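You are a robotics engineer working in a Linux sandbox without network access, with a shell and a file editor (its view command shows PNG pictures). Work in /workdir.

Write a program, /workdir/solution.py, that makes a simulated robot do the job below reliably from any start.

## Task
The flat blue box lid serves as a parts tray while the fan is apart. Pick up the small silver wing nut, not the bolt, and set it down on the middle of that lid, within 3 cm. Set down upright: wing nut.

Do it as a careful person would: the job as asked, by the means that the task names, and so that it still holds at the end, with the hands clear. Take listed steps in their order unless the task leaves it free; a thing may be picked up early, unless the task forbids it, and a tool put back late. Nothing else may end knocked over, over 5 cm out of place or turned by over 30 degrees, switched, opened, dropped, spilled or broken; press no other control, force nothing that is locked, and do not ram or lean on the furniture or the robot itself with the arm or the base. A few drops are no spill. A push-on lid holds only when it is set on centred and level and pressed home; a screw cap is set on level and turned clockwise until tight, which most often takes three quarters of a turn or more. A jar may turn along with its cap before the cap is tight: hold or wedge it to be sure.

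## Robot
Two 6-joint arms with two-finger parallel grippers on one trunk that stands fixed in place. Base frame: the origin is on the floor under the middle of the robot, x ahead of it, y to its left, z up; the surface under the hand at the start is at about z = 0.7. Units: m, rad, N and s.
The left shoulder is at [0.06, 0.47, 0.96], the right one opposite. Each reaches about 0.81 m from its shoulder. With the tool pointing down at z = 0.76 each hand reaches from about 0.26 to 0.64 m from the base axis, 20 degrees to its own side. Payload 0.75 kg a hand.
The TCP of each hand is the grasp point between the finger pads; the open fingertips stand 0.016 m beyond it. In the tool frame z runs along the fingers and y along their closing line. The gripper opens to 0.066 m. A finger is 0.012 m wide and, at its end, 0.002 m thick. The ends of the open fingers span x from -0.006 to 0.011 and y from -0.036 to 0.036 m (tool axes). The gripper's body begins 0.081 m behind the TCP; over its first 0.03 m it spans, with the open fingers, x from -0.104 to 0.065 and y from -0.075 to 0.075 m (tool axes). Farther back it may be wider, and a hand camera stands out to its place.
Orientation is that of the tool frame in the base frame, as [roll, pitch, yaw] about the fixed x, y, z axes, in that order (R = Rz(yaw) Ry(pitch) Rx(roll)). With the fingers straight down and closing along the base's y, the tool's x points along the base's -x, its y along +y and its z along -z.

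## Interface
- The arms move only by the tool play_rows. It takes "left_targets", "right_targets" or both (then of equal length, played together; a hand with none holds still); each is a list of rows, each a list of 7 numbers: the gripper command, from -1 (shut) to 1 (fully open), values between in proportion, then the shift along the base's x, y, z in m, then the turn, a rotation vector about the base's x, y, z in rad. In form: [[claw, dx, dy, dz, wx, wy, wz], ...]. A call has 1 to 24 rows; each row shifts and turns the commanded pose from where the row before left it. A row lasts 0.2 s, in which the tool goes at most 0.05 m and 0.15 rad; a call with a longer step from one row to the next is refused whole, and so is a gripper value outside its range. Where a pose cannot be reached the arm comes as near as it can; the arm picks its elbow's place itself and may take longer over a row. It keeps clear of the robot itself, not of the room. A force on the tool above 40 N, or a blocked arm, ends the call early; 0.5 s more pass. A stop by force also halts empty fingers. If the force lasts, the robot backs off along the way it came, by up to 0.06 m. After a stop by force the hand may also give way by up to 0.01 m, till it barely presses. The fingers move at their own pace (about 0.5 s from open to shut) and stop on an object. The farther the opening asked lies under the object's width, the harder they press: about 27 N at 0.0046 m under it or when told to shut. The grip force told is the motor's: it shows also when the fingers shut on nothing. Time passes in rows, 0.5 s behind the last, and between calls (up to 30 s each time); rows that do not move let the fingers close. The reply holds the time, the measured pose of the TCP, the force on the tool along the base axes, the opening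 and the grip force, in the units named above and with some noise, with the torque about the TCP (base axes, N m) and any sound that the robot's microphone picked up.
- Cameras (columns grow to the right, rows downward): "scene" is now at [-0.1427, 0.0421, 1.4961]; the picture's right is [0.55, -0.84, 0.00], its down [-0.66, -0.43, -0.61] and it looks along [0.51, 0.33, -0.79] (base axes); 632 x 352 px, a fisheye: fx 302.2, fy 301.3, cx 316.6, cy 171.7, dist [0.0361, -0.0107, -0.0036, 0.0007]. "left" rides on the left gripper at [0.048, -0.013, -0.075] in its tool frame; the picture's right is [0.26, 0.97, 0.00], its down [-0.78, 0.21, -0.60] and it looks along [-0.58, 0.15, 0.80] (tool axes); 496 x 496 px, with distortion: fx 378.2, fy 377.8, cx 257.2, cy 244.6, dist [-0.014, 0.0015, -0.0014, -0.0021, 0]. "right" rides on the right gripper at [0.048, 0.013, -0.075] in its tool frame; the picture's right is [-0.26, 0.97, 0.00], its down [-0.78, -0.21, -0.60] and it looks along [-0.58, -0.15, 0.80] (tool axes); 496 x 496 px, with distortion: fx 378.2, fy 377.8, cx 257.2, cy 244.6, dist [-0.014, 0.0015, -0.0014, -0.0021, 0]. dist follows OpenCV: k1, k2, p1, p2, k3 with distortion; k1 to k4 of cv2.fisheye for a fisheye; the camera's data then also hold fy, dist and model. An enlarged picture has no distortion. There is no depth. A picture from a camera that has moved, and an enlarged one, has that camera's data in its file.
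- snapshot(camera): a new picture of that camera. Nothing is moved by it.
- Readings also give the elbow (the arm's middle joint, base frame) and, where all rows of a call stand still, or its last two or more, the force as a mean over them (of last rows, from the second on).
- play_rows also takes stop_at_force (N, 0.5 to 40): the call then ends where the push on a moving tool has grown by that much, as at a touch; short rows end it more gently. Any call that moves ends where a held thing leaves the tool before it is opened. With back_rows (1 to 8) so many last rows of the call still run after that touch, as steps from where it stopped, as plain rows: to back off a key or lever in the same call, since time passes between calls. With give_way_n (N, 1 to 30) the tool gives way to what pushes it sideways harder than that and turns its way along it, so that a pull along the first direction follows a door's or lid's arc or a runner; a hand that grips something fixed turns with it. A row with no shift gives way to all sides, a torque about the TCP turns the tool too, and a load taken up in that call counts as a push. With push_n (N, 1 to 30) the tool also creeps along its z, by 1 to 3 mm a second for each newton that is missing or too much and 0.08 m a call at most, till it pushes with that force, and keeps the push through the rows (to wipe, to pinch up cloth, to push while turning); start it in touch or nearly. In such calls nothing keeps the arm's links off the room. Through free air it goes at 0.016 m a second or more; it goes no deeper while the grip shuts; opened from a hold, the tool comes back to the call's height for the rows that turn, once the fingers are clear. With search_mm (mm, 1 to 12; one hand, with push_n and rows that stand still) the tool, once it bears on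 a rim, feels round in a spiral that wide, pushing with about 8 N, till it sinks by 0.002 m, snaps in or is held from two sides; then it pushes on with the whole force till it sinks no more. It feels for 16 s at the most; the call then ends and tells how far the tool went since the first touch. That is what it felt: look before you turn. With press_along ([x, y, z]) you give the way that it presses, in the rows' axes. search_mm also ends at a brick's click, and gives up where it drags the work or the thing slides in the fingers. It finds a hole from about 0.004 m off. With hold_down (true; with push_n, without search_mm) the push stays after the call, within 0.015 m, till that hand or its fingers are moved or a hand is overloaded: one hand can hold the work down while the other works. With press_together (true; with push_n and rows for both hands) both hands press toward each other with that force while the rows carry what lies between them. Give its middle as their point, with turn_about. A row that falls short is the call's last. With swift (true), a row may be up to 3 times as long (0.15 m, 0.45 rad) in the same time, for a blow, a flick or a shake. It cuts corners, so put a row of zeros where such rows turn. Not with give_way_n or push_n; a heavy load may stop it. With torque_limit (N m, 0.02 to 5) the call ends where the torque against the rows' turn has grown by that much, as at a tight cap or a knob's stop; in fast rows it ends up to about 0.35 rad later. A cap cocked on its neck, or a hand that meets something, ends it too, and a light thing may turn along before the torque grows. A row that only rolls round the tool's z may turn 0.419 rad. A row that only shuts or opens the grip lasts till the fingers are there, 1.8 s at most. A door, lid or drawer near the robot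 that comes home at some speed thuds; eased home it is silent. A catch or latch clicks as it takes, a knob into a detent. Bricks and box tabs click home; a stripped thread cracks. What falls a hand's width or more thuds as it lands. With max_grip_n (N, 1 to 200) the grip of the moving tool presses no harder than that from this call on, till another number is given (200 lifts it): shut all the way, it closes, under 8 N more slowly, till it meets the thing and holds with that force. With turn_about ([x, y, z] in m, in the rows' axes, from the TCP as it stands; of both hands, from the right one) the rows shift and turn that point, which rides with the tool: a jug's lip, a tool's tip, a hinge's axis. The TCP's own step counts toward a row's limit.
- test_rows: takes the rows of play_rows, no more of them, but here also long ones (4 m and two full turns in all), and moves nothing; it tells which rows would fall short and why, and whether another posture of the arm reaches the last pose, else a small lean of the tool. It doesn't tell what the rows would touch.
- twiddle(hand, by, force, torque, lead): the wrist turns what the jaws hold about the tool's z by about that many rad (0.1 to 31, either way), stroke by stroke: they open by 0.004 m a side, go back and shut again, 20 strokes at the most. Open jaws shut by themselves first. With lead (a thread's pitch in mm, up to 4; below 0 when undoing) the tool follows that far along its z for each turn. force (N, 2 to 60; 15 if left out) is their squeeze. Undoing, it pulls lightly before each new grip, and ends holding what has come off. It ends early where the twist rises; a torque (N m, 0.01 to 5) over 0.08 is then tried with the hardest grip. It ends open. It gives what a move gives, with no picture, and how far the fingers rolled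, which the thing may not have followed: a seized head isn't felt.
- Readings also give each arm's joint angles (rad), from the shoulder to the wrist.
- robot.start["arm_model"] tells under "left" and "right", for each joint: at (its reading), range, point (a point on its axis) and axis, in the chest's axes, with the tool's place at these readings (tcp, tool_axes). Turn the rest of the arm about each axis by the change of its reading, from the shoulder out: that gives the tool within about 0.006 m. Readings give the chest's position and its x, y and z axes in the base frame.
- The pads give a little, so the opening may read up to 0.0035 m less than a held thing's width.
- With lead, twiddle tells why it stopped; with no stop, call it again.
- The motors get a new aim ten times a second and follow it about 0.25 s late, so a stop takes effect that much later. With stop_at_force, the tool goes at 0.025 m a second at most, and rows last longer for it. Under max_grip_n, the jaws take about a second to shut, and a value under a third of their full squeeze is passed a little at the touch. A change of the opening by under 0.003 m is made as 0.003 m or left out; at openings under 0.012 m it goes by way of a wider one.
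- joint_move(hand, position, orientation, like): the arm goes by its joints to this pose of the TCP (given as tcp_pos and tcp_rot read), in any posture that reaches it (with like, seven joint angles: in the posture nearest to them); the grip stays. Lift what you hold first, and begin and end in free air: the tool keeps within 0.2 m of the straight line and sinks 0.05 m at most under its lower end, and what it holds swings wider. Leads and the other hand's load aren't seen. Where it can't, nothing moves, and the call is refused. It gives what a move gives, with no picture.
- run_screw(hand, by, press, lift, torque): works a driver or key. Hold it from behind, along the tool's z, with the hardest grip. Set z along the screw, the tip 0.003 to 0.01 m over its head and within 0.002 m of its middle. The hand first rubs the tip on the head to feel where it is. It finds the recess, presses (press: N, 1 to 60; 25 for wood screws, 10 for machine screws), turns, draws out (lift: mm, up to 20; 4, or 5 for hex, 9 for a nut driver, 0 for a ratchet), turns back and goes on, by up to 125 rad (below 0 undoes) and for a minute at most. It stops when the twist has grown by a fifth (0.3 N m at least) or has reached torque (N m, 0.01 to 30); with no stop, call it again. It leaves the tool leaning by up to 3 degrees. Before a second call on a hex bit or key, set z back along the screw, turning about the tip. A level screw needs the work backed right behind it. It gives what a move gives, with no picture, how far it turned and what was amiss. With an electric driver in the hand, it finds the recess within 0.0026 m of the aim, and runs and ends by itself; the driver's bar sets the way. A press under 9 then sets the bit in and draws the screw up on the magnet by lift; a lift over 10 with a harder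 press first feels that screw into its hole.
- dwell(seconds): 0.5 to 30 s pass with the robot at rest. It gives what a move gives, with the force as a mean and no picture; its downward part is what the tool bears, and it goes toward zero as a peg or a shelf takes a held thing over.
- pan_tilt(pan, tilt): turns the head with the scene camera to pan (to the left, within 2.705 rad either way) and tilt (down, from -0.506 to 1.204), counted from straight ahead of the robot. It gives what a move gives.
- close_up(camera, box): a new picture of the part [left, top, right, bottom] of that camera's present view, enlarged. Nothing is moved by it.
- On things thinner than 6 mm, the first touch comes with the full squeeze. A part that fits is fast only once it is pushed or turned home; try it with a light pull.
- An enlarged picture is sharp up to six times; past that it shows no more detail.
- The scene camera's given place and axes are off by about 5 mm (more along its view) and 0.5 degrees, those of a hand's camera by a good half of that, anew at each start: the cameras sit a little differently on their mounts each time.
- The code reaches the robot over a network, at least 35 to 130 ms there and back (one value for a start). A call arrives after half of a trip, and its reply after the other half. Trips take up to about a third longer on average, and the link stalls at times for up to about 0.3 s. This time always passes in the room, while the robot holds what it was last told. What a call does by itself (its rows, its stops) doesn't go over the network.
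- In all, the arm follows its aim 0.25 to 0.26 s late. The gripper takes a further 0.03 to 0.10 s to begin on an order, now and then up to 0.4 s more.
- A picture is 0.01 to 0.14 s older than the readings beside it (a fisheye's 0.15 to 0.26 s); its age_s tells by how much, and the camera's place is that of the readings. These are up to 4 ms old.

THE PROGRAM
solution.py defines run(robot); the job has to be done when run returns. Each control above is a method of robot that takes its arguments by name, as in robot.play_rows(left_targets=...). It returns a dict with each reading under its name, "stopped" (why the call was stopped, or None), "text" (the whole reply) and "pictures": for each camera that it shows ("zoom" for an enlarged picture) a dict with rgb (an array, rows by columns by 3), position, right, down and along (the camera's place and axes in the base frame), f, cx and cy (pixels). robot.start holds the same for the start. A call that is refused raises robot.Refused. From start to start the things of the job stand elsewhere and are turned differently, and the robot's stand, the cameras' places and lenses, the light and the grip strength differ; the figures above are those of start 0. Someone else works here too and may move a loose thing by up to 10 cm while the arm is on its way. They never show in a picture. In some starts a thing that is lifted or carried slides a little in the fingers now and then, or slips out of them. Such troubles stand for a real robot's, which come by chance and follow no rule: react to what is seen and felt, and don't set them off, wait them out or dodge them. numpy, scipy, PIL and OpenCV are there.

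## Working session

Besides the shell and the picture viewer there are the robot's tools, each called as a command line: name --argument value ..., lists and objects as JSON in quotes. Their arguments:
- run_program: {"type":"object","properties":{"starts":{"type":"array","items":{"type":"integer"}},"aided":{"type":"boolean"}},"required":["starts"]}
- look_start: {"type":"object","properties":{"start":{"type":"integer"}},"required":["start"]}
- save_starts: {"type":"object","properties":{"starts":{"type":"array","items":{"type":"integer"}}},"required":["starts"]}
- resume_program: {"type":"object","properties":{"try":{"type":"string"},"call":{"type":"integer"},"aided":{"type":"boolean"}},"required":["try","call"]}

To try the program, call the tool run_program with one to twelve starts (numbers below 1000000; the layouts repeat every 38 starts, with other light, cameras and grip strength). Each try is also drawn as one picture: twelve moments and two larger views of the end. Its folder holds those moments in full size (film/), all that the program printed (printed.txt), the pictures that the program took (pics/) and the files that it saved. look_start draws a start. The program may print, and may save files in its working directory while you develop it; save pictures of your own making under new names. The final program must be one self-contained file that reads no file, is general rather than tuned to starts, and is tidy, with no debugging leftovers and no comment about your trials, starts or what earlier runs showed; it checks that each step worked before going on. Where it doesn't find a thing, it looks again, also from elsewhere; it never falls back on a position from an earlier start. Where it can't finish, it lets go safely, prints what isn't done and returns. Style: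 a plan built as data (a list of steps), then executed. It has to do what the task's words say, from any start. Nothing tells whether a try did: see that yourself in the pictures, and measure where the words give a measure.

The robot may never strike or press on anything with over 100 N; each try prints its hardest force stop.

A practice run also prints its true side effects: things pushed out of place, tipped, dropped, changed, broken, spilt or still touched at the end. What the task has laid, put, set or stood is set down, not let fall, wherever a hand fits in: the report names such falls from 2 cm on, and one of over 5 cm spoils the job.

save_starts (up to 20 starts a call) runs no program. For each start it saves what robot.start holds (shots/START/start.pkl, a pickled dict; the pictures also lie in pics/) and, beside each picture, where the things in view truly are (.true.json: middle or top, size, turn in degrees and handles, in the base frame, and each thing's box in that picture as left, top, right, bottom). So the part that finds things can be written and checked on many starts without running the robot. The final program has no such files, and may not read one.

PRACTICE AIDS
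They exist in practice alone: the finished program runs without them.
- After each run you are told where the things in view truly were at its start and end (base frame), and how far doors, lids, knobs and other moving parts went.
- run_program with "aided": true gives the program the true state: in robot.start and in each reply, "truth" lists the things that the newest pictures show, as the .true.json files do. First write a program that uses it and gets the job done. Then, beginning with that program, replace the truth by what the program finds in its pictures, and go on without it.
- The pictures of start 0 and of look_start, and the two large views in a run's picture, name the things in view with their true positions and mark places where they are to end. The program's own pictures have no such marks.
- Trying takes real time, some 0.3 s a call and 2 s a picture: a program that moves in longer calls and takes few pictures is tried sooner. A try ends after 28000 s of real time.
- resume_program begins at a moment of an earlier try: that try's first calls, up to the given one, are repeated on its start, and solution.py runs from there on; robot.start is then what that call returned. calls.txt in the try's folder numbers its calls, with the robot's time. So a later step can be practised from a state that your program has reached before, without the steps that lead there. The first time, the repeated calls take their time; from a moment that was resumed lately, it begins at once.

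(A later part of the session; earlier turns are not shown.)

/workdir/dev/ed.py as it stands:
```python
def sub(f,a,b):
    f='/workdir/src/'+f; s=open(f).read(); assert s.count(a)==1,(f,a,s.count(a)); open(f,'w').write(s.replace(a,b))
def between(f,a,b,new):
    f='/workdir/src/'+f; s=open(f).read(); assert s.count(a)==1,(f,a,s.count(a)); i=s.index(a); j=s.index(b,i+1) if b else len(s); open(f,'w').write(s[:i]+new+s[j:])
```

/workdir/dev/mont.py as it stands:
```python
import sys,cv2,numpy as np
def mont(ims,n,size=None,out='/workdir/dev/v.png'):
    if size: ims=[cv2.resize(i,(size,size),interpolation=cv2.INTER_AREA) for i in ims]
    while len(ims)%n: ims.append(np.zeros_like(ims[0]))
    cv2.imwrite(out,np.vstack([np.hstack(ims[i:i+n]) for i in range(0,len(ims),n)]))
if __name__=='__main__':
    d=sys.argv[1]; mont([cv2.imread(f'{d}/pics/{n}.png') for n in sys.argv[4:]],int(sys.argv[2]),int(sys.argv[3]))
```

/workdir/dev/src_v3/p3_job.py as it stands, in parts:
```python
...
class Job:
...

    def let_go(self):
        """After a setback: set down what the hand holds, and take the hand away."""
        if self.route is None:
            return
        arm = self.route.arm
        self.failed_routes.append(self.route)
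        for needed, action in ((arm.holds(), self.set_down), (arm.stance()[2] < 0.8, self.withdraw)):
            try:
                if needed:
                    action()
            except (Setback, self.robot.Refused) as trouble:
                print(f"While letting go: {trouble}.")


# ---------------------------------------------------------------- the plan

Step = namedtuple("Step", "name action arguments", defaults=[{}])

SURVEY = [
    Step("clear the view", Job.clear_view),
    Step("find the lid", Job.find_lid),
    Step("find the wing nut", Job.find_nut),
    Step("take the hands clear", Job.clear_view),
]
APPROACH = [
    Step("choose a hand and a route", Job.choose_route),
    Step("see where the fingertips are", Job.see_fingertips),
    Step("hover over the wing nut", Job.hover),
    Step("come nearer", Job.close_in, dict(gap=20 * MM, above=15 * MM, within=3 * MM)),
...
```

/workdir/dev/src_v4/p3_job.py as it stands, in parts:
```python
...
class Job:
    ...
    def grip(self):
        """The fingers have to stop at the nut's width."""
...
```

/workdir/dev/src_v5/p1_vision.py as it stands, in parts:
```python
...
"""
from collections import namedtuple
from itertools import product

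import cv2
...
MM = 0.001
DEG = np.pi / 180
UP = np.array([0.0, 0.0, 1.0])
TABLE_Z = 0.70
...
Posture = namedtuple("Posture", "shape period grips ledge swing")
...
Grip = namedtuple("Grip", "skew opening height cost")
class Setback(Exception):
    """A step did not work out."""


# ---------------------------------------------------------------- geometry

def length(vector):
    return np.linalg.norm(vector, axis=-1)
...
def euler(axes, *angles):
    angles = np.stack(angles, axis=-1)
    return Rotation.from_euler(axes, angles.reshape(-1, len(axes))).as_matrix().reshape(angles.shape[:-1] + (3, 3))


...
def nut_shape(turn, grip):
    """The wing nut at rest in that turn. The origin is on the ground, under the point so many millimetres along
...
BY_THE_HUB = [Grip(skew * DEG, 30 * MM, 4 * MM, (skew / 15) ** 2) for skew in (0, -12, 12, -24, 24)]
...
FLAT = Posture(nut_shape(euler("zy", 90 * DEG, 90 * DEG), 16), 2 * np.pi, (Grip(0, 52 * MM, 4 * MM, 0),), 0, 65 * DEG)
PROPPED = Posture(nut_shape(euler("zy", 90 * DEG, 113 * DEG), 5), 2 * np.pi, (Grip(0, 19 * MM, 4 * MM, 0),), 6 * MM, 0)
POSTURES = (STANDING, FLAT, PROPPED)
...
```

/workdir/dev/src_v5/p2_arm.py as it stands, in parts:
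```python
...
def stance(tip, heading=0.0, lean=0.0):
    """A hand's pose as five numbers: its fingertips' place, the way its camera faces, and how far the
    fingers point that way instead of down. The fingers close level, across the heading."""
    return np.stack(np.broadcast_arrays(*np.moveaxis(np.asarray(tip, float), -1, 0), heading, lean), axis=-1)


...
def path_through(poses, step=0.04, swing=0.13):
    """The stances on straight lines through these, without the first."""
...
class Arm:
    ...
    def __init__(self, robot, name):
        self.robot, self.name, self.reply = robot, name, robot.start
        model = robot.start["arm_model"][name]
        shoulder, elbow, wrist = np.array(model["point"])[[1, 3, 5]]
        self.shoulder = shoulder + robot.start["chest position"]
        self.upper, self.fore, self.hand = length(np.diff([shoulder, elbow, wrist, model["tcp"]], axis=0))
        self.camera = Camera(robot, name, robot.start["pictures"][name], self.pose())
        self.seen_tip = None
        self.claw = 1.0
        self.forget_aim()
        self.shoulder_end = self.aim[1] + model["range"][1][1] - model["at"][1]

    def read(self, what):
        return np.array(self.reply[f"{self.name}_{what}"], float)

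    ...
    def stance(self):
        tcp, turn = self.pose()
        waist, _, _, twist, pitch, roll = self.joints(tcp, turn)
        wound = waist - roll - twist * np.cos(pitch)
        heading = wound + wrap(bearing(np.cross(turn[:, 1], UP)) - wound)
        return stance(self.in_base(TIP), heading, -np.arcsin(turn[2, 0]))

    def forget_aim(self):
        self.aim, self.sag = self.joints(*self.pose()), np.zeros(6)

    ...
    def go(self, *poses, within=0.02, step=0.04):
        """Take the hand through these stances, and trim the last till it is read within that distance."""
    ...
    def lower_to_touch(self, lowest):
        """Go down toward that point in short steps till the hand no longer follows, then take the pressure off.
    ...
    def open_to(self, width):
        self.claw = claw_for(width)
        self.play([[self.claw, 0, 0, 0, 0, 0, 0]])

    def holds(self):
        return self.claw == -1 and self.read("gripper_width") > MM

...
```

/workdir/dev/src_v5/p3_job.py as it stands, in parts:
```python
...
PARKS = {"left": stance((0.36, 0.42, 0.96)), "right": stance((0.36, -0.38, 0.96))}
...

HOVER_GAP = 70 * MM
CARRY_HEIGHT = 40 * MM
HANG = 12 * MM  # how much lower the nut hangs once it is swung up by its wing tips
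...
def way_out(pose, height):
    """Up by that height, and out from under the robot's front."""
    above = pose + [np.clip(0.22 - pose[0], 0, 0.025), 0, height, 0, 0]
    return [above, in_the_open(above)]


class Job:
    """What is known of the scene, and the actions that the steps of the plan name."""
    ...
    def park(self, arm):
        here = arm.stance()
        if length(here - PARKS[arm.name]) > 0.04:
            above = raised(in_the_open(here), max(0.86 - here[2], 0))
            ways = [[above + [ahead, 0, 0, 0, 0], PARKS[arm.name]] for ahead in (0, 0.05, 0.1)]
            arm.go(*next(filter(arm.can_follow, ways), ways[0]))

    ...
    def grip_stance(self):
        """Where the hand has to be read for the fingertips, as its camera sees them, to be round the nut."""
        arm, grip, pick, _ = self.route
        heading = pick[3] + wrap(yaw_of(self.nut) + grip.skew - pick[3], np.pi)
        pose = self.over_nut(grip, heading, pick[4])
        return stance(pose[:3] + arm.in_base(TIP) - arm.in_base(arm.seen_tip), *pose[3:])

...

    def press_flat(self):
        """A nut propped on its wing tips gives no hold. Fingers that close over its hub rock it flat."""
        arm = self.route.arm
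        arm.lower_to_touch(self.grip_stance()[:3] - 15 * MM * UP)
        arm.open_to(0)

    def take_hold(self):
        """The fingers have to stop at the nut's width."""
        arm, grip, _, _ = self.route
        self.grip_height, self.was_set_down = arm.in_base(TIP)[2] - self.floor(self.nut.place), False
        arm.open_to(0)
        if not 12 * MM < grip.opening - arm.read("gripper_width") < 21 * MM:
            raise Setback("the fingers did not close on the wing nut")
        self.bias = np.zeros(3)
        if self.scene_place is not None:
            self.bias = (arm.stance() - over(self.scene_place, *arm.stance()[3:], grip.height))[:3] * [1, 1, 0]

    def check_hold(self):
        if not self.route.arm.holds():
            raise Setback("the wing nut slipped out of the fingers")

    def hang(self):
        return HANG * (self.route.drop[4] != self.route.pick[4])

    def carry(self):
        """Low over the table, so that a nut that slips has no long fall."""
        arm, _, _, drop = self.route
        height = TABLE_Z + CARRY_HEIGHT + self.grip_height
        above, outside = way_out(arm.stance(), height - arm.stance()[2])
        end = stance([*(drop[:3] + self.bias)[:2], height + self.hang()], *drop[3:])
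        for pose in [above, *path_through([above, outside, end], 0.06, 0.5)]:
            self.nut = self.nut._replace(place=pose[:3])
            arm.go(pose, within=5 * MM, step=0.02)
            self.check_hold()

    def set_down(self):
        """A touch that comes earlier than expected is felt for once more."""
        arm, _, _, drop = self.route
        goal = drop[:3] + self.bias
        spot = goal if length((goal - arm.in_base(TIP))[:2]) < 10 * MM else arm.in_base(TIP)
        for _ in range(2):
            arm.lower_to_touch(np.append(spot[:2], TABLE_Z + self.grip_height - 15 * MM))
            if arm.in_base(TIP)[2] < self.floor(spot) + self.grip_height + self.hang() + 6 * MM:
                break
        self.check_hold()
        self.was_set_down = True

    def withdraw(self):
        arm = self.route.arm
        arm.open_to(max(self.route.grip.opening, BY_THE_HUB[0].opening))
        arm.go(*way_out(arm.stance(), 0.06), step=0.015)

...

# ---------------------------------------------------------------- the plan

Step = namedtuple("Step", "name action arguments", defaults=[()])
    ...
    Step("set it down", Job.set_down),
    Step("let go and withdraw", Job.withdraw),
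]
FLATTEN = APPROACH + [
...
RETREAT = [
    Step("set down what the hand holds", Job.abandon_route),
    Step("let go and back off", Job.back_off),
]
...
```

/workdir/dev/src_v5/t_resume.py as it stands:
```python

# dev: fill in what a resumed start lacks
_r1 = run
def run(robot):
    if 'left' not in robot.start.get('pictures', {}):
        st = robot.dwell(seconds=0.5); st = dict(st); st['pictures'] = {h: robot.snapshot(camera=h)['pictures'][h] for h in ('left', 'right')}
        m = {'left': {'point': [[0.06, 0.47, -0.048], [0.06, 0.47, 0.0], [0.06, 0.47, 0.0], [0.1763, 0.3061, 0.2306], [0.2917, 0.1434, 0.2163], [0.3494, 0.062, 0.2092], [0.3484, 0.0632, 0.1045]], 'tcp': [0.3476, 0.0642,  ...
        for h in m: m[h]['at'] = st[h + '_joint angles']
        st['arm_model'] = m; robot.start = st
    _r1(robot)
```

```bash
cd /workdir; cat runs/042_start333/trace.txt | cut -c1-190; ls runs/042_start333/*.jpg
```

```text
== clear the view #0
== find the lid #0
   #3 lid 0.50 [337.5  85.4  -0. ] [0.333, 0.088, 0.712]
== find the wing nut #3
   #4 nut 0.26 [ 567.2 -310.8   -0.1] P0 yaw 36 tilt 3.7 px/mm 1.7 cpu 1.1 ([0.32, 0.053, 0.725], -166.0, 114)
   #5 nut 0.22 [250.8 287.3  -1. ] P0 yaw 1 tilt 0.8 px/mm 2.0 cpu 1.4 ([0.32, 0.053, 0.725], -166.0, 114)
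   #6 nut 0.29 [ 417.5 -342.4    0.2] P0 yaw 177 tilt 1.4 px/mm 1.6 cpu 1.4 ([0.32, 0.053, 0.725], -166.0, 114)
   #7 nut 0.30 [ 416.9 -341.8    0.8] P0 yaw 177 tilt 2.9 px/mm 1.6 cpu 6.3 ([0.32, 0.053, 0.725], -166.0, 114)
   #8 nut 0.22 [ 617.8 -197.7   -0.2] P0 yaw 136 tilt 1.3 px/mm 1.6 cpu 1.6 ([0.32, 0.053, 0.725], -166.0, 114)
      #9 test every row is in reach
      #10 r n24 tip [ 303.5 -359.6  181.3] w 65.7 F [-11.4  -3.2  -2.6] t 77.5  
                     true box lid [0.333, 0.088, 0.712] -116.0 0
                     true bolt [0.4, -0.22, 0.709] -90.0 0
      #11 r n4 tip [ 293.1 -355.9  162.5] w 65.7 F [-11.4  -4.2  -0.8] t 78.9  
   #12 nut 0.22 [ 106.3 -127.8    0.7] P0 yaw 143 tilt 1.5 px/mm 1.7 cpu 0.9 ([0.32, 0.053, 0.725], -166.0, 114)
      #13 test every row is in reach
      #14 r n4 tip [ 295.9 -245.   160.7] w 65.7 F [-10.4  -7.9   1. ] t 81.3  
   #15 nut 0.23 [ 123.  -275.7    1.4] P0 yaw 11 tilt 1.6 px/mm 2.3 cpu 0.9 ([0.32, 0.053, 0.725], -166.0, 114)
      #16 test every row is in reach
      #17 r n4 tip [ 295.6 -131.6  157.5] w 65.7 F [-10.9 -11.5   0. ] t 83.7  
   #18 nut 0.23 [123.1 -70.5   6. ] P0 yaw 39 tilt 1.1 px/mm 2.0 cpu 1.2 ([0.32, 0.053, 0.725], -166.0, 114)
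      #19 test every row is in reach
      #20 r n4 tip [296.4 -22.1 159.3] w 65.7 F [-12.9 -19.3  -1. ] t 86.5  
   #21 nut 0.27 [130.4 -51.6   2.8] P0 yaw 25 tilt 3.9 px/mm 2.3 cpu 0.9 ([0.32, 0.053, 0.725], -166.0, 114)
      #22 test every row is in reach
      #23 r n24 tip [ 355.5 -331.   253.7] w 65.7 F [ -0.6   0.7 -10. ] t 92.9  
      #24 r n3 tip [ 363.3 -379.4  266.4] w 65.7 F [ 2.3  1.  -7.1] t 94.2  
      #25 test every row is in reach
      #26 l n24 tip [299.1 160.3 168.6] w 66.0 F [-10.3   9.4  -0.7] t 99.6  
      #27 l n2 tip [293.8 135.8 157.5] w 66.0 F [-11.   11.9   0. ] t 100.7  
   #28 nut 0.26 [75.4 17.8 -0.2] P0 yaw 40 tilt 3.6 px/mm 1.7 cpu 1.3 ([0.32, 0.053, 0.725], -166.0, 114)
      #29 test every row is in reach
      #30 r n2 tip [ 360.1 -380.4  256.5] w 65.7 F [-12.4  -2.7  -6.5] t 103.0  
      #31 test every row is in reach
      #32 l n4 tip [301.8 219.1 161.6] w 66.0 F [ 11.6 -10.7  -5. ] t 104.7  
   #33 nut 0.24 [263.2 179.6  20.6] P0 yaw -164 tilt 0.9 px/mm 3.2 cpu 0.9 ([0.32, 0.053, 0.725], -166.0, 114)
      #34 test every row is in reach
      #35 l n24 tip [350.8 386.5 244.3] w 66.0 F [-11.4   1.9  -3.7] t 111.2  
      #36 l n4 tip [360.3 418.5 259.6] w 66.0 F [-12.5   2.   -4. ] t 112.6  
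      #37 test every row is in reach
      #38 r n13 tip [ 315.5 -416.8  164. ] w 65.7 F [2.4 0.9 5. ] t 115.8  
   #39 nut 0.23 [ 383.8 -249.     0.1] P0 yaw 86 tilt 0.9 px/mm 2.1 cpu 0.8 ([0.32, 0.053, 0.725], -166.0, 114)
      #40 test every row is in reach
      #41 l n2 tip [359.8 419.4 260.4] w 66.0 F [-12.7   1.   -4.5] t 117.8  
      #42 test every row is in reach
      #43 r n5 tip [ 315.  -306.4  160.3] w 65.7 F [-10.8  -4.5   1.8] t 119.4  
   #44 nut 0.21 [ 386.7 -113.6   19. ] P0 yaw 66 tilt 2.6 px/mm 2.0 cpu 0.9 ([0.32, 0.053, 0.725], -166.0, 114)
      #45 test every row is in reach
      #46 r n4 tip [ 315.  -193.1  158.8] w 65.7 F [-9.1 -8.   2.6] t 121.8  
                     true wing nut [0.32, 0.053, 0.725] -166.0 114
   #47 nut 0.29 [310.6  24.   19.4] P0 yaw 79 tilt 3.0 px/mm 2.0 cpu 1.1 ([0.32, 0.053, 0.725], -166.0, 114)
   #48 nut 0.56 [308.8  28.8  12.2] P2 yaw 106 tilt 3.5 px/mm 4.5 cpu 1.3 ([0.32, 0.053, 0.725], -166.0, 114)
== take the hands clear #48
      #49 test every row is in reach
      #50 r n16 tip [ 366.1 -381.4  259.1] w 65.7 F [-13.2  -3.9  -5. ] t 128.2  
== choose a hand and a route #50
      #51 test every row is in reach
      #52 test every row is in reach
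   route left s0 (0.308 0.020 h-74 l0) -> (0.338 0.085 h-75 l0) 
PRINT route left s0 (0.308 0.020 h-74 l0) -> (0.338 0.085 h-75 l0) 
== see where the fingertips are #52
      #53 l n1 tip [361.5 419.3 261.2] w 66.0 F [-5.8  0.2 -0.7] t 129.3  
      #54 l n2 tip [360.3 420.2 240.8] w 66.0 F [0.6 0.9 6. ] t 130.3  
   #55 fingers 0.33 [-1.4  0.2  2. ]
== hover over the wing nut #55
      #56 l n16 tip [305.8  23.8  88.8] w 19.2 F [ 1.7 -2.8  6. ] t 134.3  
      #57 l n2 tip [308.4  19.9  94.3] w 19.2 F [-9.3 18.2  2.1] t 135.3  
   #58 nut 0.51 [315.4  51.4  11.6] P2 yaw 105 tilt 4.4 px/mm 3.7 cpu 0.4 ([0.32, 0.053, 0.725], -166.0, 114)
== come nearer #58
      #59 l n5 tip [316.3  54.5  53.4] w 19.2 F [ 11.  -17.9  -8. ] t 137.3  
      #60 l n2 tip [314.4  51.4  55.7] w 19.2 F [-0.1  0.8 -9.6] t 138.2  
   #61 nut 0.62 [318.8  51.9  14.6] P2 yaw 106 tilt 2.9 px/mm 6.1 cpu 0.2 ([0.32, 0.053, 0.725], -166.0, 114)
      #62 l n2 tip [318.   53.2  59.1] w 19.2 F [  9.5 -17.9  -6.3] t 139.5  
   #63 nut 0.61 [319.   51.9  15. ] P2 yaw 106 tilt 3.0 px/mm 6.0 cpu 0.2 ([0.32, 0.053, 0.725], -166.0, 114)
== come down to the wings #63
      #64 l n3 tip [320.1  51.6  42.7] w 19.2 F [-6.4  7.7  4.9] t 141.0  
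      #65 l n2 tip [317.   54.   37.8] w 19.2 F [ 2.  -2.6  5.1] t 141.9  
   #66 nut 0.59 [320.6  52.3  15.6] P2 yaw 106 tilt 4.5 px/mm 5.8 cpu 0.2 ([0.32, 0.053, 0.725], -166.0, 114)
== press the fallen wing nut flat #66
      #67 l n2 tip [320.5  53.   36.1] w 19.2 F [-9.1 14.2  3.5] t 143.2  
      #68 l n2 tip [319.6  54.9  33.2] w 19.2 F [ 1.5 -2.5  3.4] t 144.2  
      #69 l n2 tip [319.7  53.   31.9] w 19.2 F [-7.9 14.1  5.5] t 145.1  
      #70 l n2 tip [318.9  53.1  29.8] w 19.2 F [-8.1 14.   4. ] t 146.1  
      #71 l n2 tip [320.1  51.8  28.3] w 19.2 F [-6.7 11.7  7. ] t 147.1  
      #72 l n2 tip [321.6  50.9  27.3] w 19.5 F [ 4.2 -8.3  3.8] t 148.0  
                     true wing nut [0.32, 0.054, 0.725] -170.0 108
      #73 l n2 tip [319.8  54.   25.6] w 19.2 F [ 0.5 -1.7  4. ] t 149.0  
                     true wing nut [0.32, 0.055, 0.726] -176.0 92
      #74 l n2 tip [320.2  53.9  25.3] w 19.2 F [-8.8 15.4  6. ] t 150.0  
                     true wing nut [0.321, 0.055, 0.727] -177.0 90
      #75 l n2 tip [320.8  53.   24.8] w 19.5 F [-7.2 13.   7. ] t 150.9  
      #76 l n2 tip [321.3  52.9  24.7] w 19.2 F [ 7.4 -9.6 14.4] t 151.9  
                     true wing nut [0.321, 0.055, 0.727] -176.0 89
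      #77 l n1 tip [321.1  53.   24.7] w 19.2 F [  5.8 -10.4   4.7] t 152.7  
                     true wing nut [0.321, 0.055, 0.727] -177.0 90
      #78 l n1 tip [320.5  52.8  25.5] w 13.2 F [  9.8 -16.3   5.9] t 153.6  
                     true wing nut [0.319, 0.058, 0.727] 175.0 90
== withdraw #78
      #79 l n1 tip [318.6  56.1  23.3] w 30.0 F [ 0.7 -1.5  4.2] t 154.6  
                     true wing nut [0.319, 0.058, 0.726] 176.0 92
      #80 l n6 tip [318.7  56.2  79.8] w 30.0 F [ 0.   0.6 -8.3] t 156.3  
                     true wing nut [0.317, 0.063, 0.725] 175.0 114
== clear the view #80
      #81 test every row is in reach
      #82 l n16 tip [361.9 419.9 270.8] w 30.0 F [ 2.6  0.1 -8.5] t 160.2  
== find the lid #82
   #83 lid 0.51 [337.4  85.6   0. ] [0.333, 0.088, 0.712]
== find the wing nut #83
   #84 nut 0.44 [322.6  56.5  12.7] P2 yaw 83 tilt 4.4 px/mm 1.8 cpu 4.6 ([0.317, 0.063, 0.725], 175.0, 114)
   #85 nut 0.44 [325.3  56.9   8.3] P2 yaw 83 tilt 4.3 px/mm 1.9 cpu 3.7 ([0.317, 0.063, 0.725], 175.0, 114)
== take the hands clear #85
== choose a hand and a route #85
      #86 test every row is in reach
      #87 test every row is in reach
   route left s0 (0.319 0.056 h83 l0) -> (0.337 0.086 h90 l0) 
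PRINT route left s0 (0.319 0.056 h83 l0) -> (0.337 0.086 h90 l0) 
== see where the fingertips are #87
== hover over the wing nut #87
      #88 l n17 tip [318.5  62.2  89. ] w 19.2 F [ 1.3 -3.5  5.7] t 173.1  
      #89 l n2 tip [319.5  56.4  93.3] w 19.2 F [-3.9  7.3  3.3] t 174.2  
   #90 nut 0.37 [311.2  64.   17.9] P2 yaw 87 tilt 6.2 px/mm 3.5 cpu 0.3 ([0.317, 0.063, 0.725], 175.0, 114)
   #91 nut 0.37 [311.2  64.4  17.2] P2 yaw 86 tilt 6.0 px/mm 2.3 cpu 0.7 ([0.317, 0.063, 0.725], 175.0, 114)
!! Setback('the wing nut is not where it was')
PRINT Could not hover over the wing nut: the wing nut is not where it was.
== set down what the hand holds #91
== let go and back off #91
      #92 l n1 tip [318.8  56.3  93. ] w 30.0 F [-9.2 15.8  2. ] t 176.3  
      #93 l n7 tip [318.8  56.  150.5] w 30.0 F [ 0.6 -0.5 -8.6] t 178.4  
== clear the view #93
      #94 test every row is in reach
      #95 l n16 tip [359.  417.6 265.1] w 30.0 F [ 3.8 -0.7 -7. ] t 182.3  
== find the lid #95
   #96 lid 0.51 [337.4  85.6   0. ] [0.333, 0.088, 0.712]
== find the wing nut #96
   #97 nut 0.43 [322.2  56.5  13.3] P2 yaw 83 tilt 4.4 px/mm 1.8 cpu 5.5 ([0.317, 0.063, 0.725], 175.0, 114)
   #98 nut 0.44 [324.7  56.9   9.3] P2 yaw 83 tilt 4.1 px/mm 1.9 cpu 4.0 ([0.317, 0.063, 0.725], 175.0, 114)
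== take the hands clear #98
      #99 test every row is in reach
      #100 l n2 tip [359.6 421.7 257.2] w 30.0 F [-12.7   1.2  -4.5] t 193.2  
== choose a hand and a route #100
      #101 test every row is in reach
      #102 test every row is in reach
   route left s0 (0.319 0.056 h-97 l0) -> (0.337 0.086 h-90 l0) 
PRINT route left s0 (0.319 0.056 h-97 l0) -> (0.337 0.086 h-90 l0) 
== see where the fingertips are #102
== hover over the wing nut #102
      #103 l n18 tip [318.8  59.1  88.3] w 19.2 F [ 2.  -2.   5.8] t 197.6  
      #104 l n2 tip [318.1  57.4  91.7] w 19.2 F [-0.2  0.8 -8.9] t 198.6  
   #105 nut 0.54 [309.5  59.6  14.5] P2 yaw 87 tilt 4.8 px/mm 3.5 cpu 0.3 ([0.317, 0.063, 0.725], 175.0, 114)
== come nearer #105
      #106 l n4 tip [310.2  60.8  62.6] w 19.2 F [ 2.6 -2.3  5.1] t 200.3  
      #107 l n2 tip [308.9  60.8  57.7] w 19.2 F [ 2.3 -1.1  6.5] t 201.2  
   #108 nut 0.61 [313.6  61.6  13.9] P2 yaw 87 tilt 3.4 px/mm 6.0 cpu 0.2 ([0.317, 0.063, 0.725], 175.0, 114)
      #109 l n2 tip [313.9  63.3  58.3] w 19.2 F [-10.2  13.8   3.7] t 202.5  
   #110 nut 0.60 [313.5  61.3  14.8] P2 yaw 87 tilt 3.7 px/mm 6.0 cpu 0.2 ([0.317, 0.063, 0.725], 175.0, 114)
== come down to the wings #110
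      #111 l n4 tip [313.   62.1  39.1] w 19.2 F [-5.5 10.4  5.2] t 204.1  
   #112 nut 0.61 [314.8  61.8  14.7] P2 yaw 88 tilt 3.5 px/mm 5.9 cpu 0.2 ([0.317, 0.063, 0.725], 175.0, 114)
== press the fallen wing nut flat #112
      #113 l n2 tip [313.8  64.3  35.6] w 19.2 F [ 0.  -1.   5.8] t 205.3  
      #114 l n2 tip [315.2  62.9  34.2] w 19.2 F [ 1.2 -2.7  4. ] t 206.3  
      #115 l n2 tip [314.1  62.9  31.8] w 19.2 F [ 2.2 -3.2  4.6] t 207.2  
      #116 l n2 tip [315.5  61.8  30.8] w 19.2 F [-6.3 10.8  5.3] t 208.4  
      #117 l n2 tip [315.5  62.   29.2] w 19.2 F [-7.5 11.1  4.9] t 209.3  
      #118 l n2 tip [315.2  62.8  27.9] w 19.2 F [0.2 0.8 4.8] t 210.3  
      #119 l n2 tip [315.1  62.9  27.7] w 19.5 F [ 0.1 -3.3  9.3] t 211.2  
      #120 l n2 tip [314.9  63.1  27.8] w 19.5 F [-3.5  1.4 10. ] t 212.4  
                     true wing nut [0.316, 0.063, 0.725] 176.0 114
      #121 l n1 tip [315.6  62.6  28.6] w 19.2 F [-9.3 14.9  5.1] t 213.2  
      #122 l n1 tip [315.4  58.6  33. ] w 0.0 F [-3.2  4.2  9.3] t 214.1  
                     true wing nut [0.317, 0.06, 0.726] 175.0 90
== withdraw #122
      #123 l n1 tip [316.2  60.1  30.9] w 30.0 F [-3.1  5.4  4.3] t 215.1  
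                     true wing nut [0.316, 0.06, 0.726] 175.0 90
      #124 l n6 tip [316.8  60.7  87.7] w 30.0 F [-0.5 -0.1 -8.3] t 216.9  
== clear the view #124
      #125 test every row is in reach
      #126 l n18 tip [360.9 417.8 267.9] w 30.0 F [ 2.8 -0.7 -9.2] t 221.1  
== find the lid #126
   #127 lid 0.51 [337.4  85.8   0. ] [0.333, 0.088, 0.712]
== find the wing nut #127
   #128 nut 0.43 [323.5  63.9   9.6] P1 yaw 85 tilt 4.1 px/mm 1.8 cpu 4.2 ([0.316, 0.06, 0.726], 175.0, 90)
   #129 nut 0.44 [328.5  64.5   1.1] P1 yaw 85 tilt 3.8 px/mm 1.9 cpu 4.3 ([0.316, 0.06, 0.726], 175.0, 90)
== take the hands clear #129
== take the hands clear #129
PRINT Not done: the wing nut was not seen to stand on the middle of the lid.
PRINT calls 129
runs/042_start333/ov_003_lid.jpg
runs/042_start333/ov_004_nut.jpg
runs/042_start333/ov_005_nut.jpg
runs/042_start333/ov_006_nut.jpg
runs/042_start333/ov_007_nut.jpg
runs/042_start333/ov_008_nut.jpg
runs/042_start333/ov_012_nut.jpg
runs/042_start333/ov_015_nut.jpg
runs/042_start333/ov_018_nut.jpg
runs/042_start333/ov_021_nut.jpg
runs/042_start333/ov_028_nut.jpg
runs/042_start333/ov_033_nut.jpg
runs/042_start333/ov_039_nut.jpg
runs/042_start333/ov_044_nut.jpg
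runs/042_start333/ov_047_nut.jpg
runs/042_start333/ov_048_nut.jpg
runs/042_start333/ov_058_nut.jpg
runs/042_start333/ov_061_nut.jpg
runs/042_start333/ov_063_nut.jpg
runs/042_start333/ov_066_nut.jpg
runs/042_start333/ov_083_lid.jpg
runs/042_start333/ov_084_nut.jpg
runs/042_start333/ov_085_nut.jpg
runs/042_start333/ov_090_nut.jpg
runs/042_start333/ov_091_nut.jpg
runs/042_start333/ov_096_lid.jpg
runs/042_start333/ov_097_nut.jpg
runs/042_start333/ov_098_nut.jpg
runs/042_start333/ov_105_nut.jpg
runs/042_start333/ov_108_nut.jpg
runs/042_start333/ov_110_nut.jpg
runs/042_start333/ov_112_nut.jpg
runs/042_start333/ov_127_lid.jpg
runs/042_start333/ov_128_nut.jpg
runs/042_start333/ov_129_nut.jpg
```

```bash
cd /workdir/dev; python3 mont.py ../runs/036_start333 7 220 198_zoom 218_zoom 228_zoom 247_zoom 259_zoom 278_zoom 290_zoom 308_zoom 323_zoom 342_zoom 354_zoom 375_zoom 385_zoom 405_zoom 414_zoom 434_zoom 436_zoom 438_zoom 443_zoom 446_zoom 447_zoom 454_zoom 466_zoom 485_zoom 490_zoom 494_zoom 504_zoom 530_zoom
```

```text
(no output)
```

View /workdir/dev/v.png

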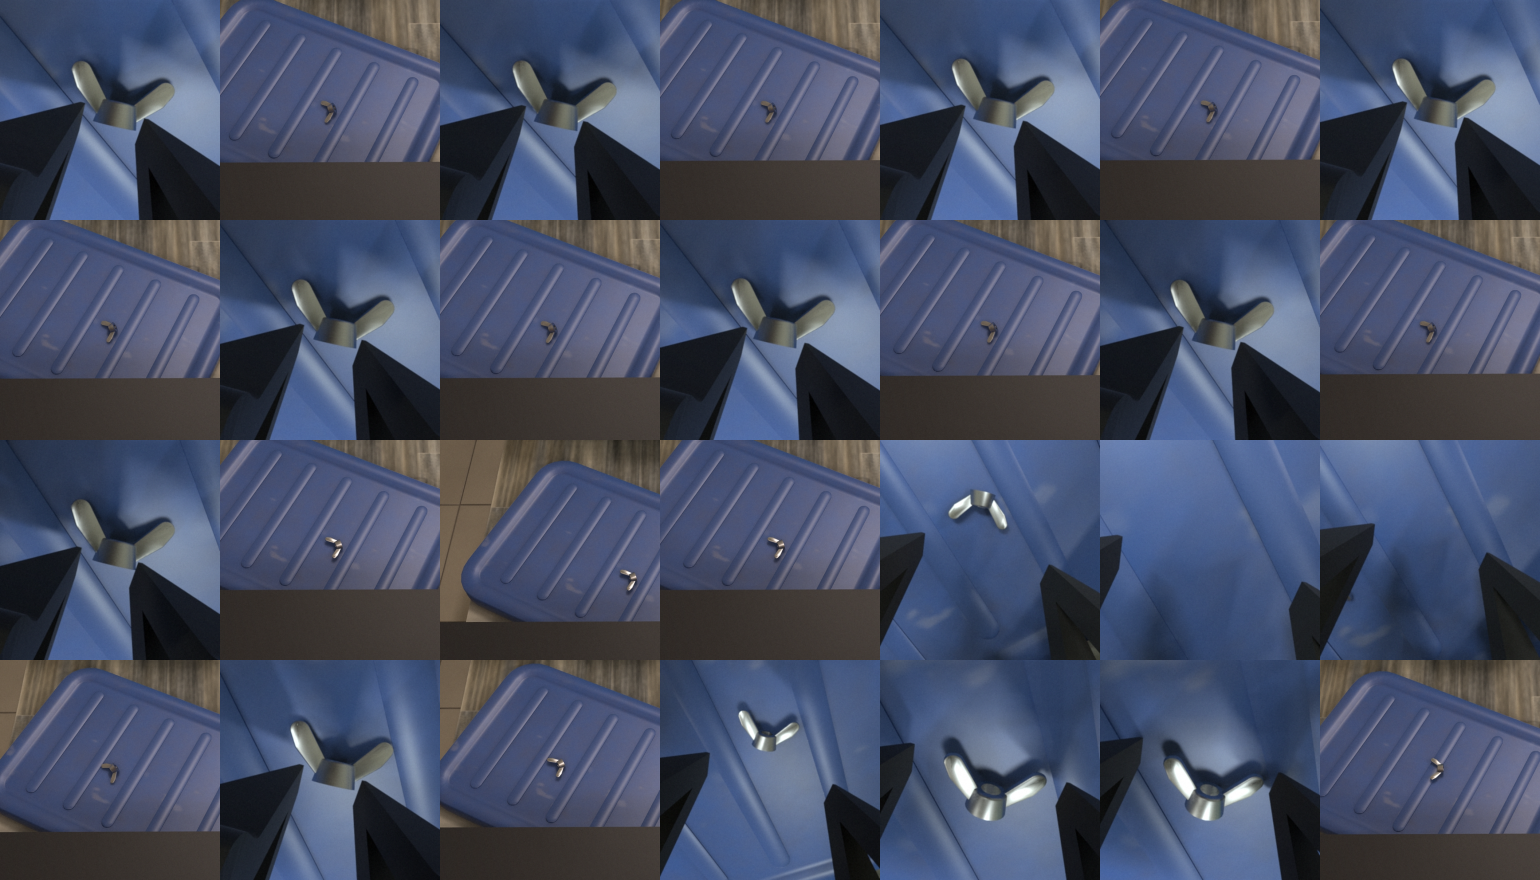

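```bash
cd /workdir/dev; cat ed.py; cat > /tmp/e.py <<'EOF'
from ed import *
P1, P2, P3 = '../src/p1_vision.py', '../src/p2_arm.py', '../src/p3_job.py'
sub(P1, '''    """A step did not work out."""
''', '''    """A step did not work out."""


class FellShort(Setback):
    """The arm came only as near as it could."""
''')
sub(P1, 'from collections import namedtuple\n', 'from collections import namedtuple\nfrom contextlib import suppress\n')
sub(P1, '''PROPPED = Posture(nut_shape(euler("zy", 90 * DEG, 113 * DEG), 5), 2 * np.pi, (Grip(0, 19 * MM, 4 * MM, 0),), 6 * MM, 0)''',
 '''PROPPED = Posture(nut_shape(euler("zy", 90 * DEG, 113 * DEG), 2), 2 * np.pi, (Grip(0, 7 * MM, 0, 0),), 12 * MM, 0)''')
sub(P2, '''                self.forget_aim()
                raise Setback(f"the {self.name} arm was stopped: {self.reply['stopped'] or 'out of reach'}")
''', '''                self.forget_aim()
                if self.reply["stopped"]:
                    raise Setback(f"the {self.name} arm was stopped: {self.reply['stopped']}")
                raise FellShort(f"the {self.name} arm does not reach")
''')
between(P3, '    def press_flat(self):', '    def take_hold(self):', '''    def press_flat(self):
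        """A nut propped on its wing tips gives no hold. A touch on the raised end of its hub rocks it flat."""
        self.route.arm.lower_to_touch(self.grip_stance()[:3] - 15 * MM * UP)

''')
between(P3, '    def carry(self):', '    def set_down(self):', '''    def carry(self):
        """Low over the table, so that a nut that slips has no long fall, and in a bow round the robot's front.
        A point on the way that is not quite reached is passed by."""
        arm, _, _, drop = self.route
        height = TABLE_Z + CARRY_HEIGHT + self.grip_height
        above, outside = way_out(arm.stance(), height - arm.stance()[2])
        end = stance([*(drop[:3] + self.bias)[:2], height + self.hang()], *drop[3:])
        ways = [[above, outside, *(outside + share * (end - outside) + bow * AHEAD for share in (0.25, 0.75)), end]
                for bow in (25 * MM, 12 * MM, 0)]
        for pose in [above, *path_through(next(filter(arm.can_follow, ways), ways[-1]), 0.06, 0.5)]:
            self.nut = self.nut._replace(place=pose[:3])
            with suppress(FellShort):
                arm.go(pose, within=5 * MM, step=0.02)
            self.check_hold()

''')
between(P3, '    def withdraw(self):', '# ---------------------------------------------------------------- the plan', '''    def let_go(self):
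        self.route.arm.open_to(max(self.route.grip.opening, BY_THE_HUB[0].opening))

    def withdraw(self):
        self.route.arm.go(*way_out(self.route.arm.stance(), 0.06), step=0.015)

    # -- after a setback

    def note_failure(self):
        if self.route is not None:
            self.failed_routes.append(self.route)

    def put_back(self, farther):
        """Set down what the hand still holds, so much farther from the robot."""
        if self.route is not None and self.route.arm.holds() and not self.was_set_down:
            if farther:
                here = self.route.arm.stance()
                with suppress(FellShort):
                    self.route.arm.go(here + farther * AHEAD + [0, 0, max(TABLE_Z + CARRY_HEIGHT - here[2], 0), 0, 0])
            self.set_down()

    def back_off(self):
        if self.route is not None and self.route.arm.stance()[2] < TABLE_Z + 0.1:
            self.let_go()
            self.withdraw()


''')
sub(P3, '''    Step("let go and withdraw", Job.withdraw),
''', '''    Step("let go", Job.let_go),
    Step("withdraw", Job.withdraw),
''')
sub(P3, '''    Step("set down what the hand holds", Job.abandon_route),
''', '''    Step("note the route that failed", Job.note_failure),
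    Step("set down what the hand holds", Job.put_back, dict(farther=0)),
    Step("set it down farther out", Job.put_back, dict(farther=0.03)),
    Step("set it down still farther out", Job.put_back, dict(farther=0.03)),
''')
sub(P3, 'HOVER_GAP = 70 * MM\n', 'AHEAD = stance((1, 0, 0))\nHOVER_GAP = 70 * MM\n')
sub(P3, 'ways = [[above + [ahead, 0, 0, 0, 0], PARKS[arm.name]] for ahead in (0, 0.05, 0.1)]', 'ways = [[above + bow * AHEAD, PARKS[arm.name]] for bow in (0, 0.05, 0.1)]')
EOF
PYTHONPATH=. python3 /tmp/e.py; cd ..; diff dev/src_v5/p3_job.py src/p3_job.py; cat > src/t_short.py <<'EOF'

ROUNDS = 6
_j0 = Job.__init__
def _j1(self, robot):
    _j0(self, robot); self.failed_searches = 1
Job.__init__ = _j1
EOF
./build.sh t_resume.py t_short.py
```

```text
def sub(f,a,b):
    f='/workdir/src/'+f; s=open(f).read(); assert s.count(a)==1,(f,a,s.count(a)); open(f,'w').write(s.replace(a,b))
def between(f,a,b,new):
    f='/workdir/src/'+f; s=open(f).read(); assert s.count(a)==1,(f,a,s.count(a)); i=s.index(a); j=s.index(b,i+1) if b else len(s); open(f,'w').write(s[:i]+new+s[j:])
13a14
> AHEAD = stance((1, 0, 0))
91c92
<             ways = [[above + [ahead, 0, 0, 0, 0], PARKS[arm.name]] for ahead in (0, 0.05, 0.1)]
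---
>             ways = [[above + bow * AHEAD, PARKS[arm.name]] for bow in (0, 0.05, 0.1)]
311,314c312,313
<         """A nut propped on its wing tips gives no hold. Fingers that close over its hub rock it flat."""
<         arm = self.route.arm
<         arm.lower_to_touch(self.grip_stance()[:3] - 15 * MM * UP)
<         arm.open_to(0)
---
>         """A nut propped on its wing tips gives no hold. A touch on the raised end of its hub rocks it flat."""
>         self.route.arm.lower_to_touch(self.grip_stance()[:3] - 15 * MM * UP)
335c334,335
<         """Low over the table, so that a nut that slips has no long fall."""
---
>         """Low over the table, so that a nut that slips has no long fall, and in a bow round the robot's front.
>         A point on the way that is not quite reached is passed by."""
340c340,342
<         for pose in [above, *path_through([above, outside, end], 0.06, 0.5)]:
---
>         ways = [[above, outside, *(outside + share * (end - outside) + bow * AHEAD for share in (0.25, 0.75)), end]
>                 for bow in (25 * MM, 12 * MM, 0)]
>         for pose in [above, *path_through(next(filter(arm.can_follow, ways), ways[-1]), 0.06, 0.5)]:
342c344,345
<             arm.go(pose, within=5 * MM, step=0.02)
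---
>             with suppress(FellShort):
>                 arm.go(pose, within=5 * MM, step=0.02)
356a360,362
>     def let_go(self):
>         self.route.arm.open_to(max(self.route.grip.opening, BY_THE_HUB[0].opening))
> 
358,360c364
<         arm = self.route.arm
<         arm.open_to(max(self.route.grip.opening, BY_THE_HUB[0].opening))
<         arm.go(*way_out(arm.stance(), 0.06), step=0.015)
---
>         self.route.arm.go(*way_out(self.route.arm.stance(), 0.06), step=0.015)
362,363c366,368
<     def abandon_route(self):
<         """After a setback: set down what the hand holds."""
---
>     # -- after a setback
> 
>     def note_failure(self):
366,367c371,379
<             if self.route.arm.holds():
<                 self.set_down()
---
> 
>     def put_back(self, farther):
>         """Set down what the hand still holds, so much farther from the robot."""
>         if self.route is not None and self.route.arm.holds() and not self.was_set_down:
>             if farther:
>                 here = self.route.arm.stance()
>                 with suppress(FellShort):
>                     self.route.arm.go(here + farther * AHEAD + [0, 0, max(TABLE_Z + CARRY_HEIGHT - here[2], 0), 0, 0])
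>             self.set_down()
370a383
>             self.let_go()
396c409,410
<     Step("let go and withdraw", Job.withdraw),
---
>     Step("let go", Job.let_go),
>     Step("withdraw", Job.withdraw),
403c417,420
<     Step("set down what the hand holds", Job.abandon_route),
---
>     Step("note the route that failed", Job.note_failure),
>     Step("set down what the hand holds", Job.put_back, dict(farther=0)),
>     Step("set it down farther out", Job.put_back, dict(farther=0.03)),
>     Step("set it down still farther out", Job.put_back, dict(farther=0.03)),
1147 ../solution.py
```

resume_program --try "036_start333" --call 47 --aided true

```text
start 333: the program ran to its end; ended at 652 s after 342 calls; force stops 0; side effects: wing nut tipped; picture: runs/043_start333/film.png
truly, at the start (base frame, m): wing nut middle [0.315, -0.197, 0.71], turned 9.0 degrees; box lid middle [0.333, 0.088, 0.712], turned -116.0 degrees; bolt middle [0.4, -0.22, 0.709], turned -90.0 degrees; paint brush middle [0.51, -0.33, 0.708], turned 5.0 degrees; sponge middle [0.63, -0.165, 0.716]; washing up bowl middle [0.74, 0.09, 0.775], turned -90.0 degrees
truly, at the end (base frame, m): wing nut middle [0.336, 0.106, 0.726], turned -75.0 degrees; box lid middle [0.335, 0.089, 0.712], turned -116.0 degrees; paint brush middle [0.51, -0.33, 0.708], turned 5.0 degrees; bolt middle [0.4, -0.22, 0.709], turned -90.0 degrees; fourth rim clip of the small front guard middle [0.597, -0.523, 0.779], turned to 70.0 degrees (shut 0.0, open 70.0); sponge middle [0.63, -0.165, 0.716]
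truly, parts that move: fourth rim clip of the small front guard turns from 0 (shut) to 70 (open) degrees: 70 at the start, 70 to 70 on the way, 70 at the end
Could not carry it: the left arm was stopped: stopped in row 1 (left hand): the held thing left the tool; the commanded pose is now the measured one.
Could not come nearer: the wing nut is not where it was.
Could not hover over the wing nut: the wing nut is not where it was.
Not done: the wing nut was not seen to stand on the middle of the lid.
```

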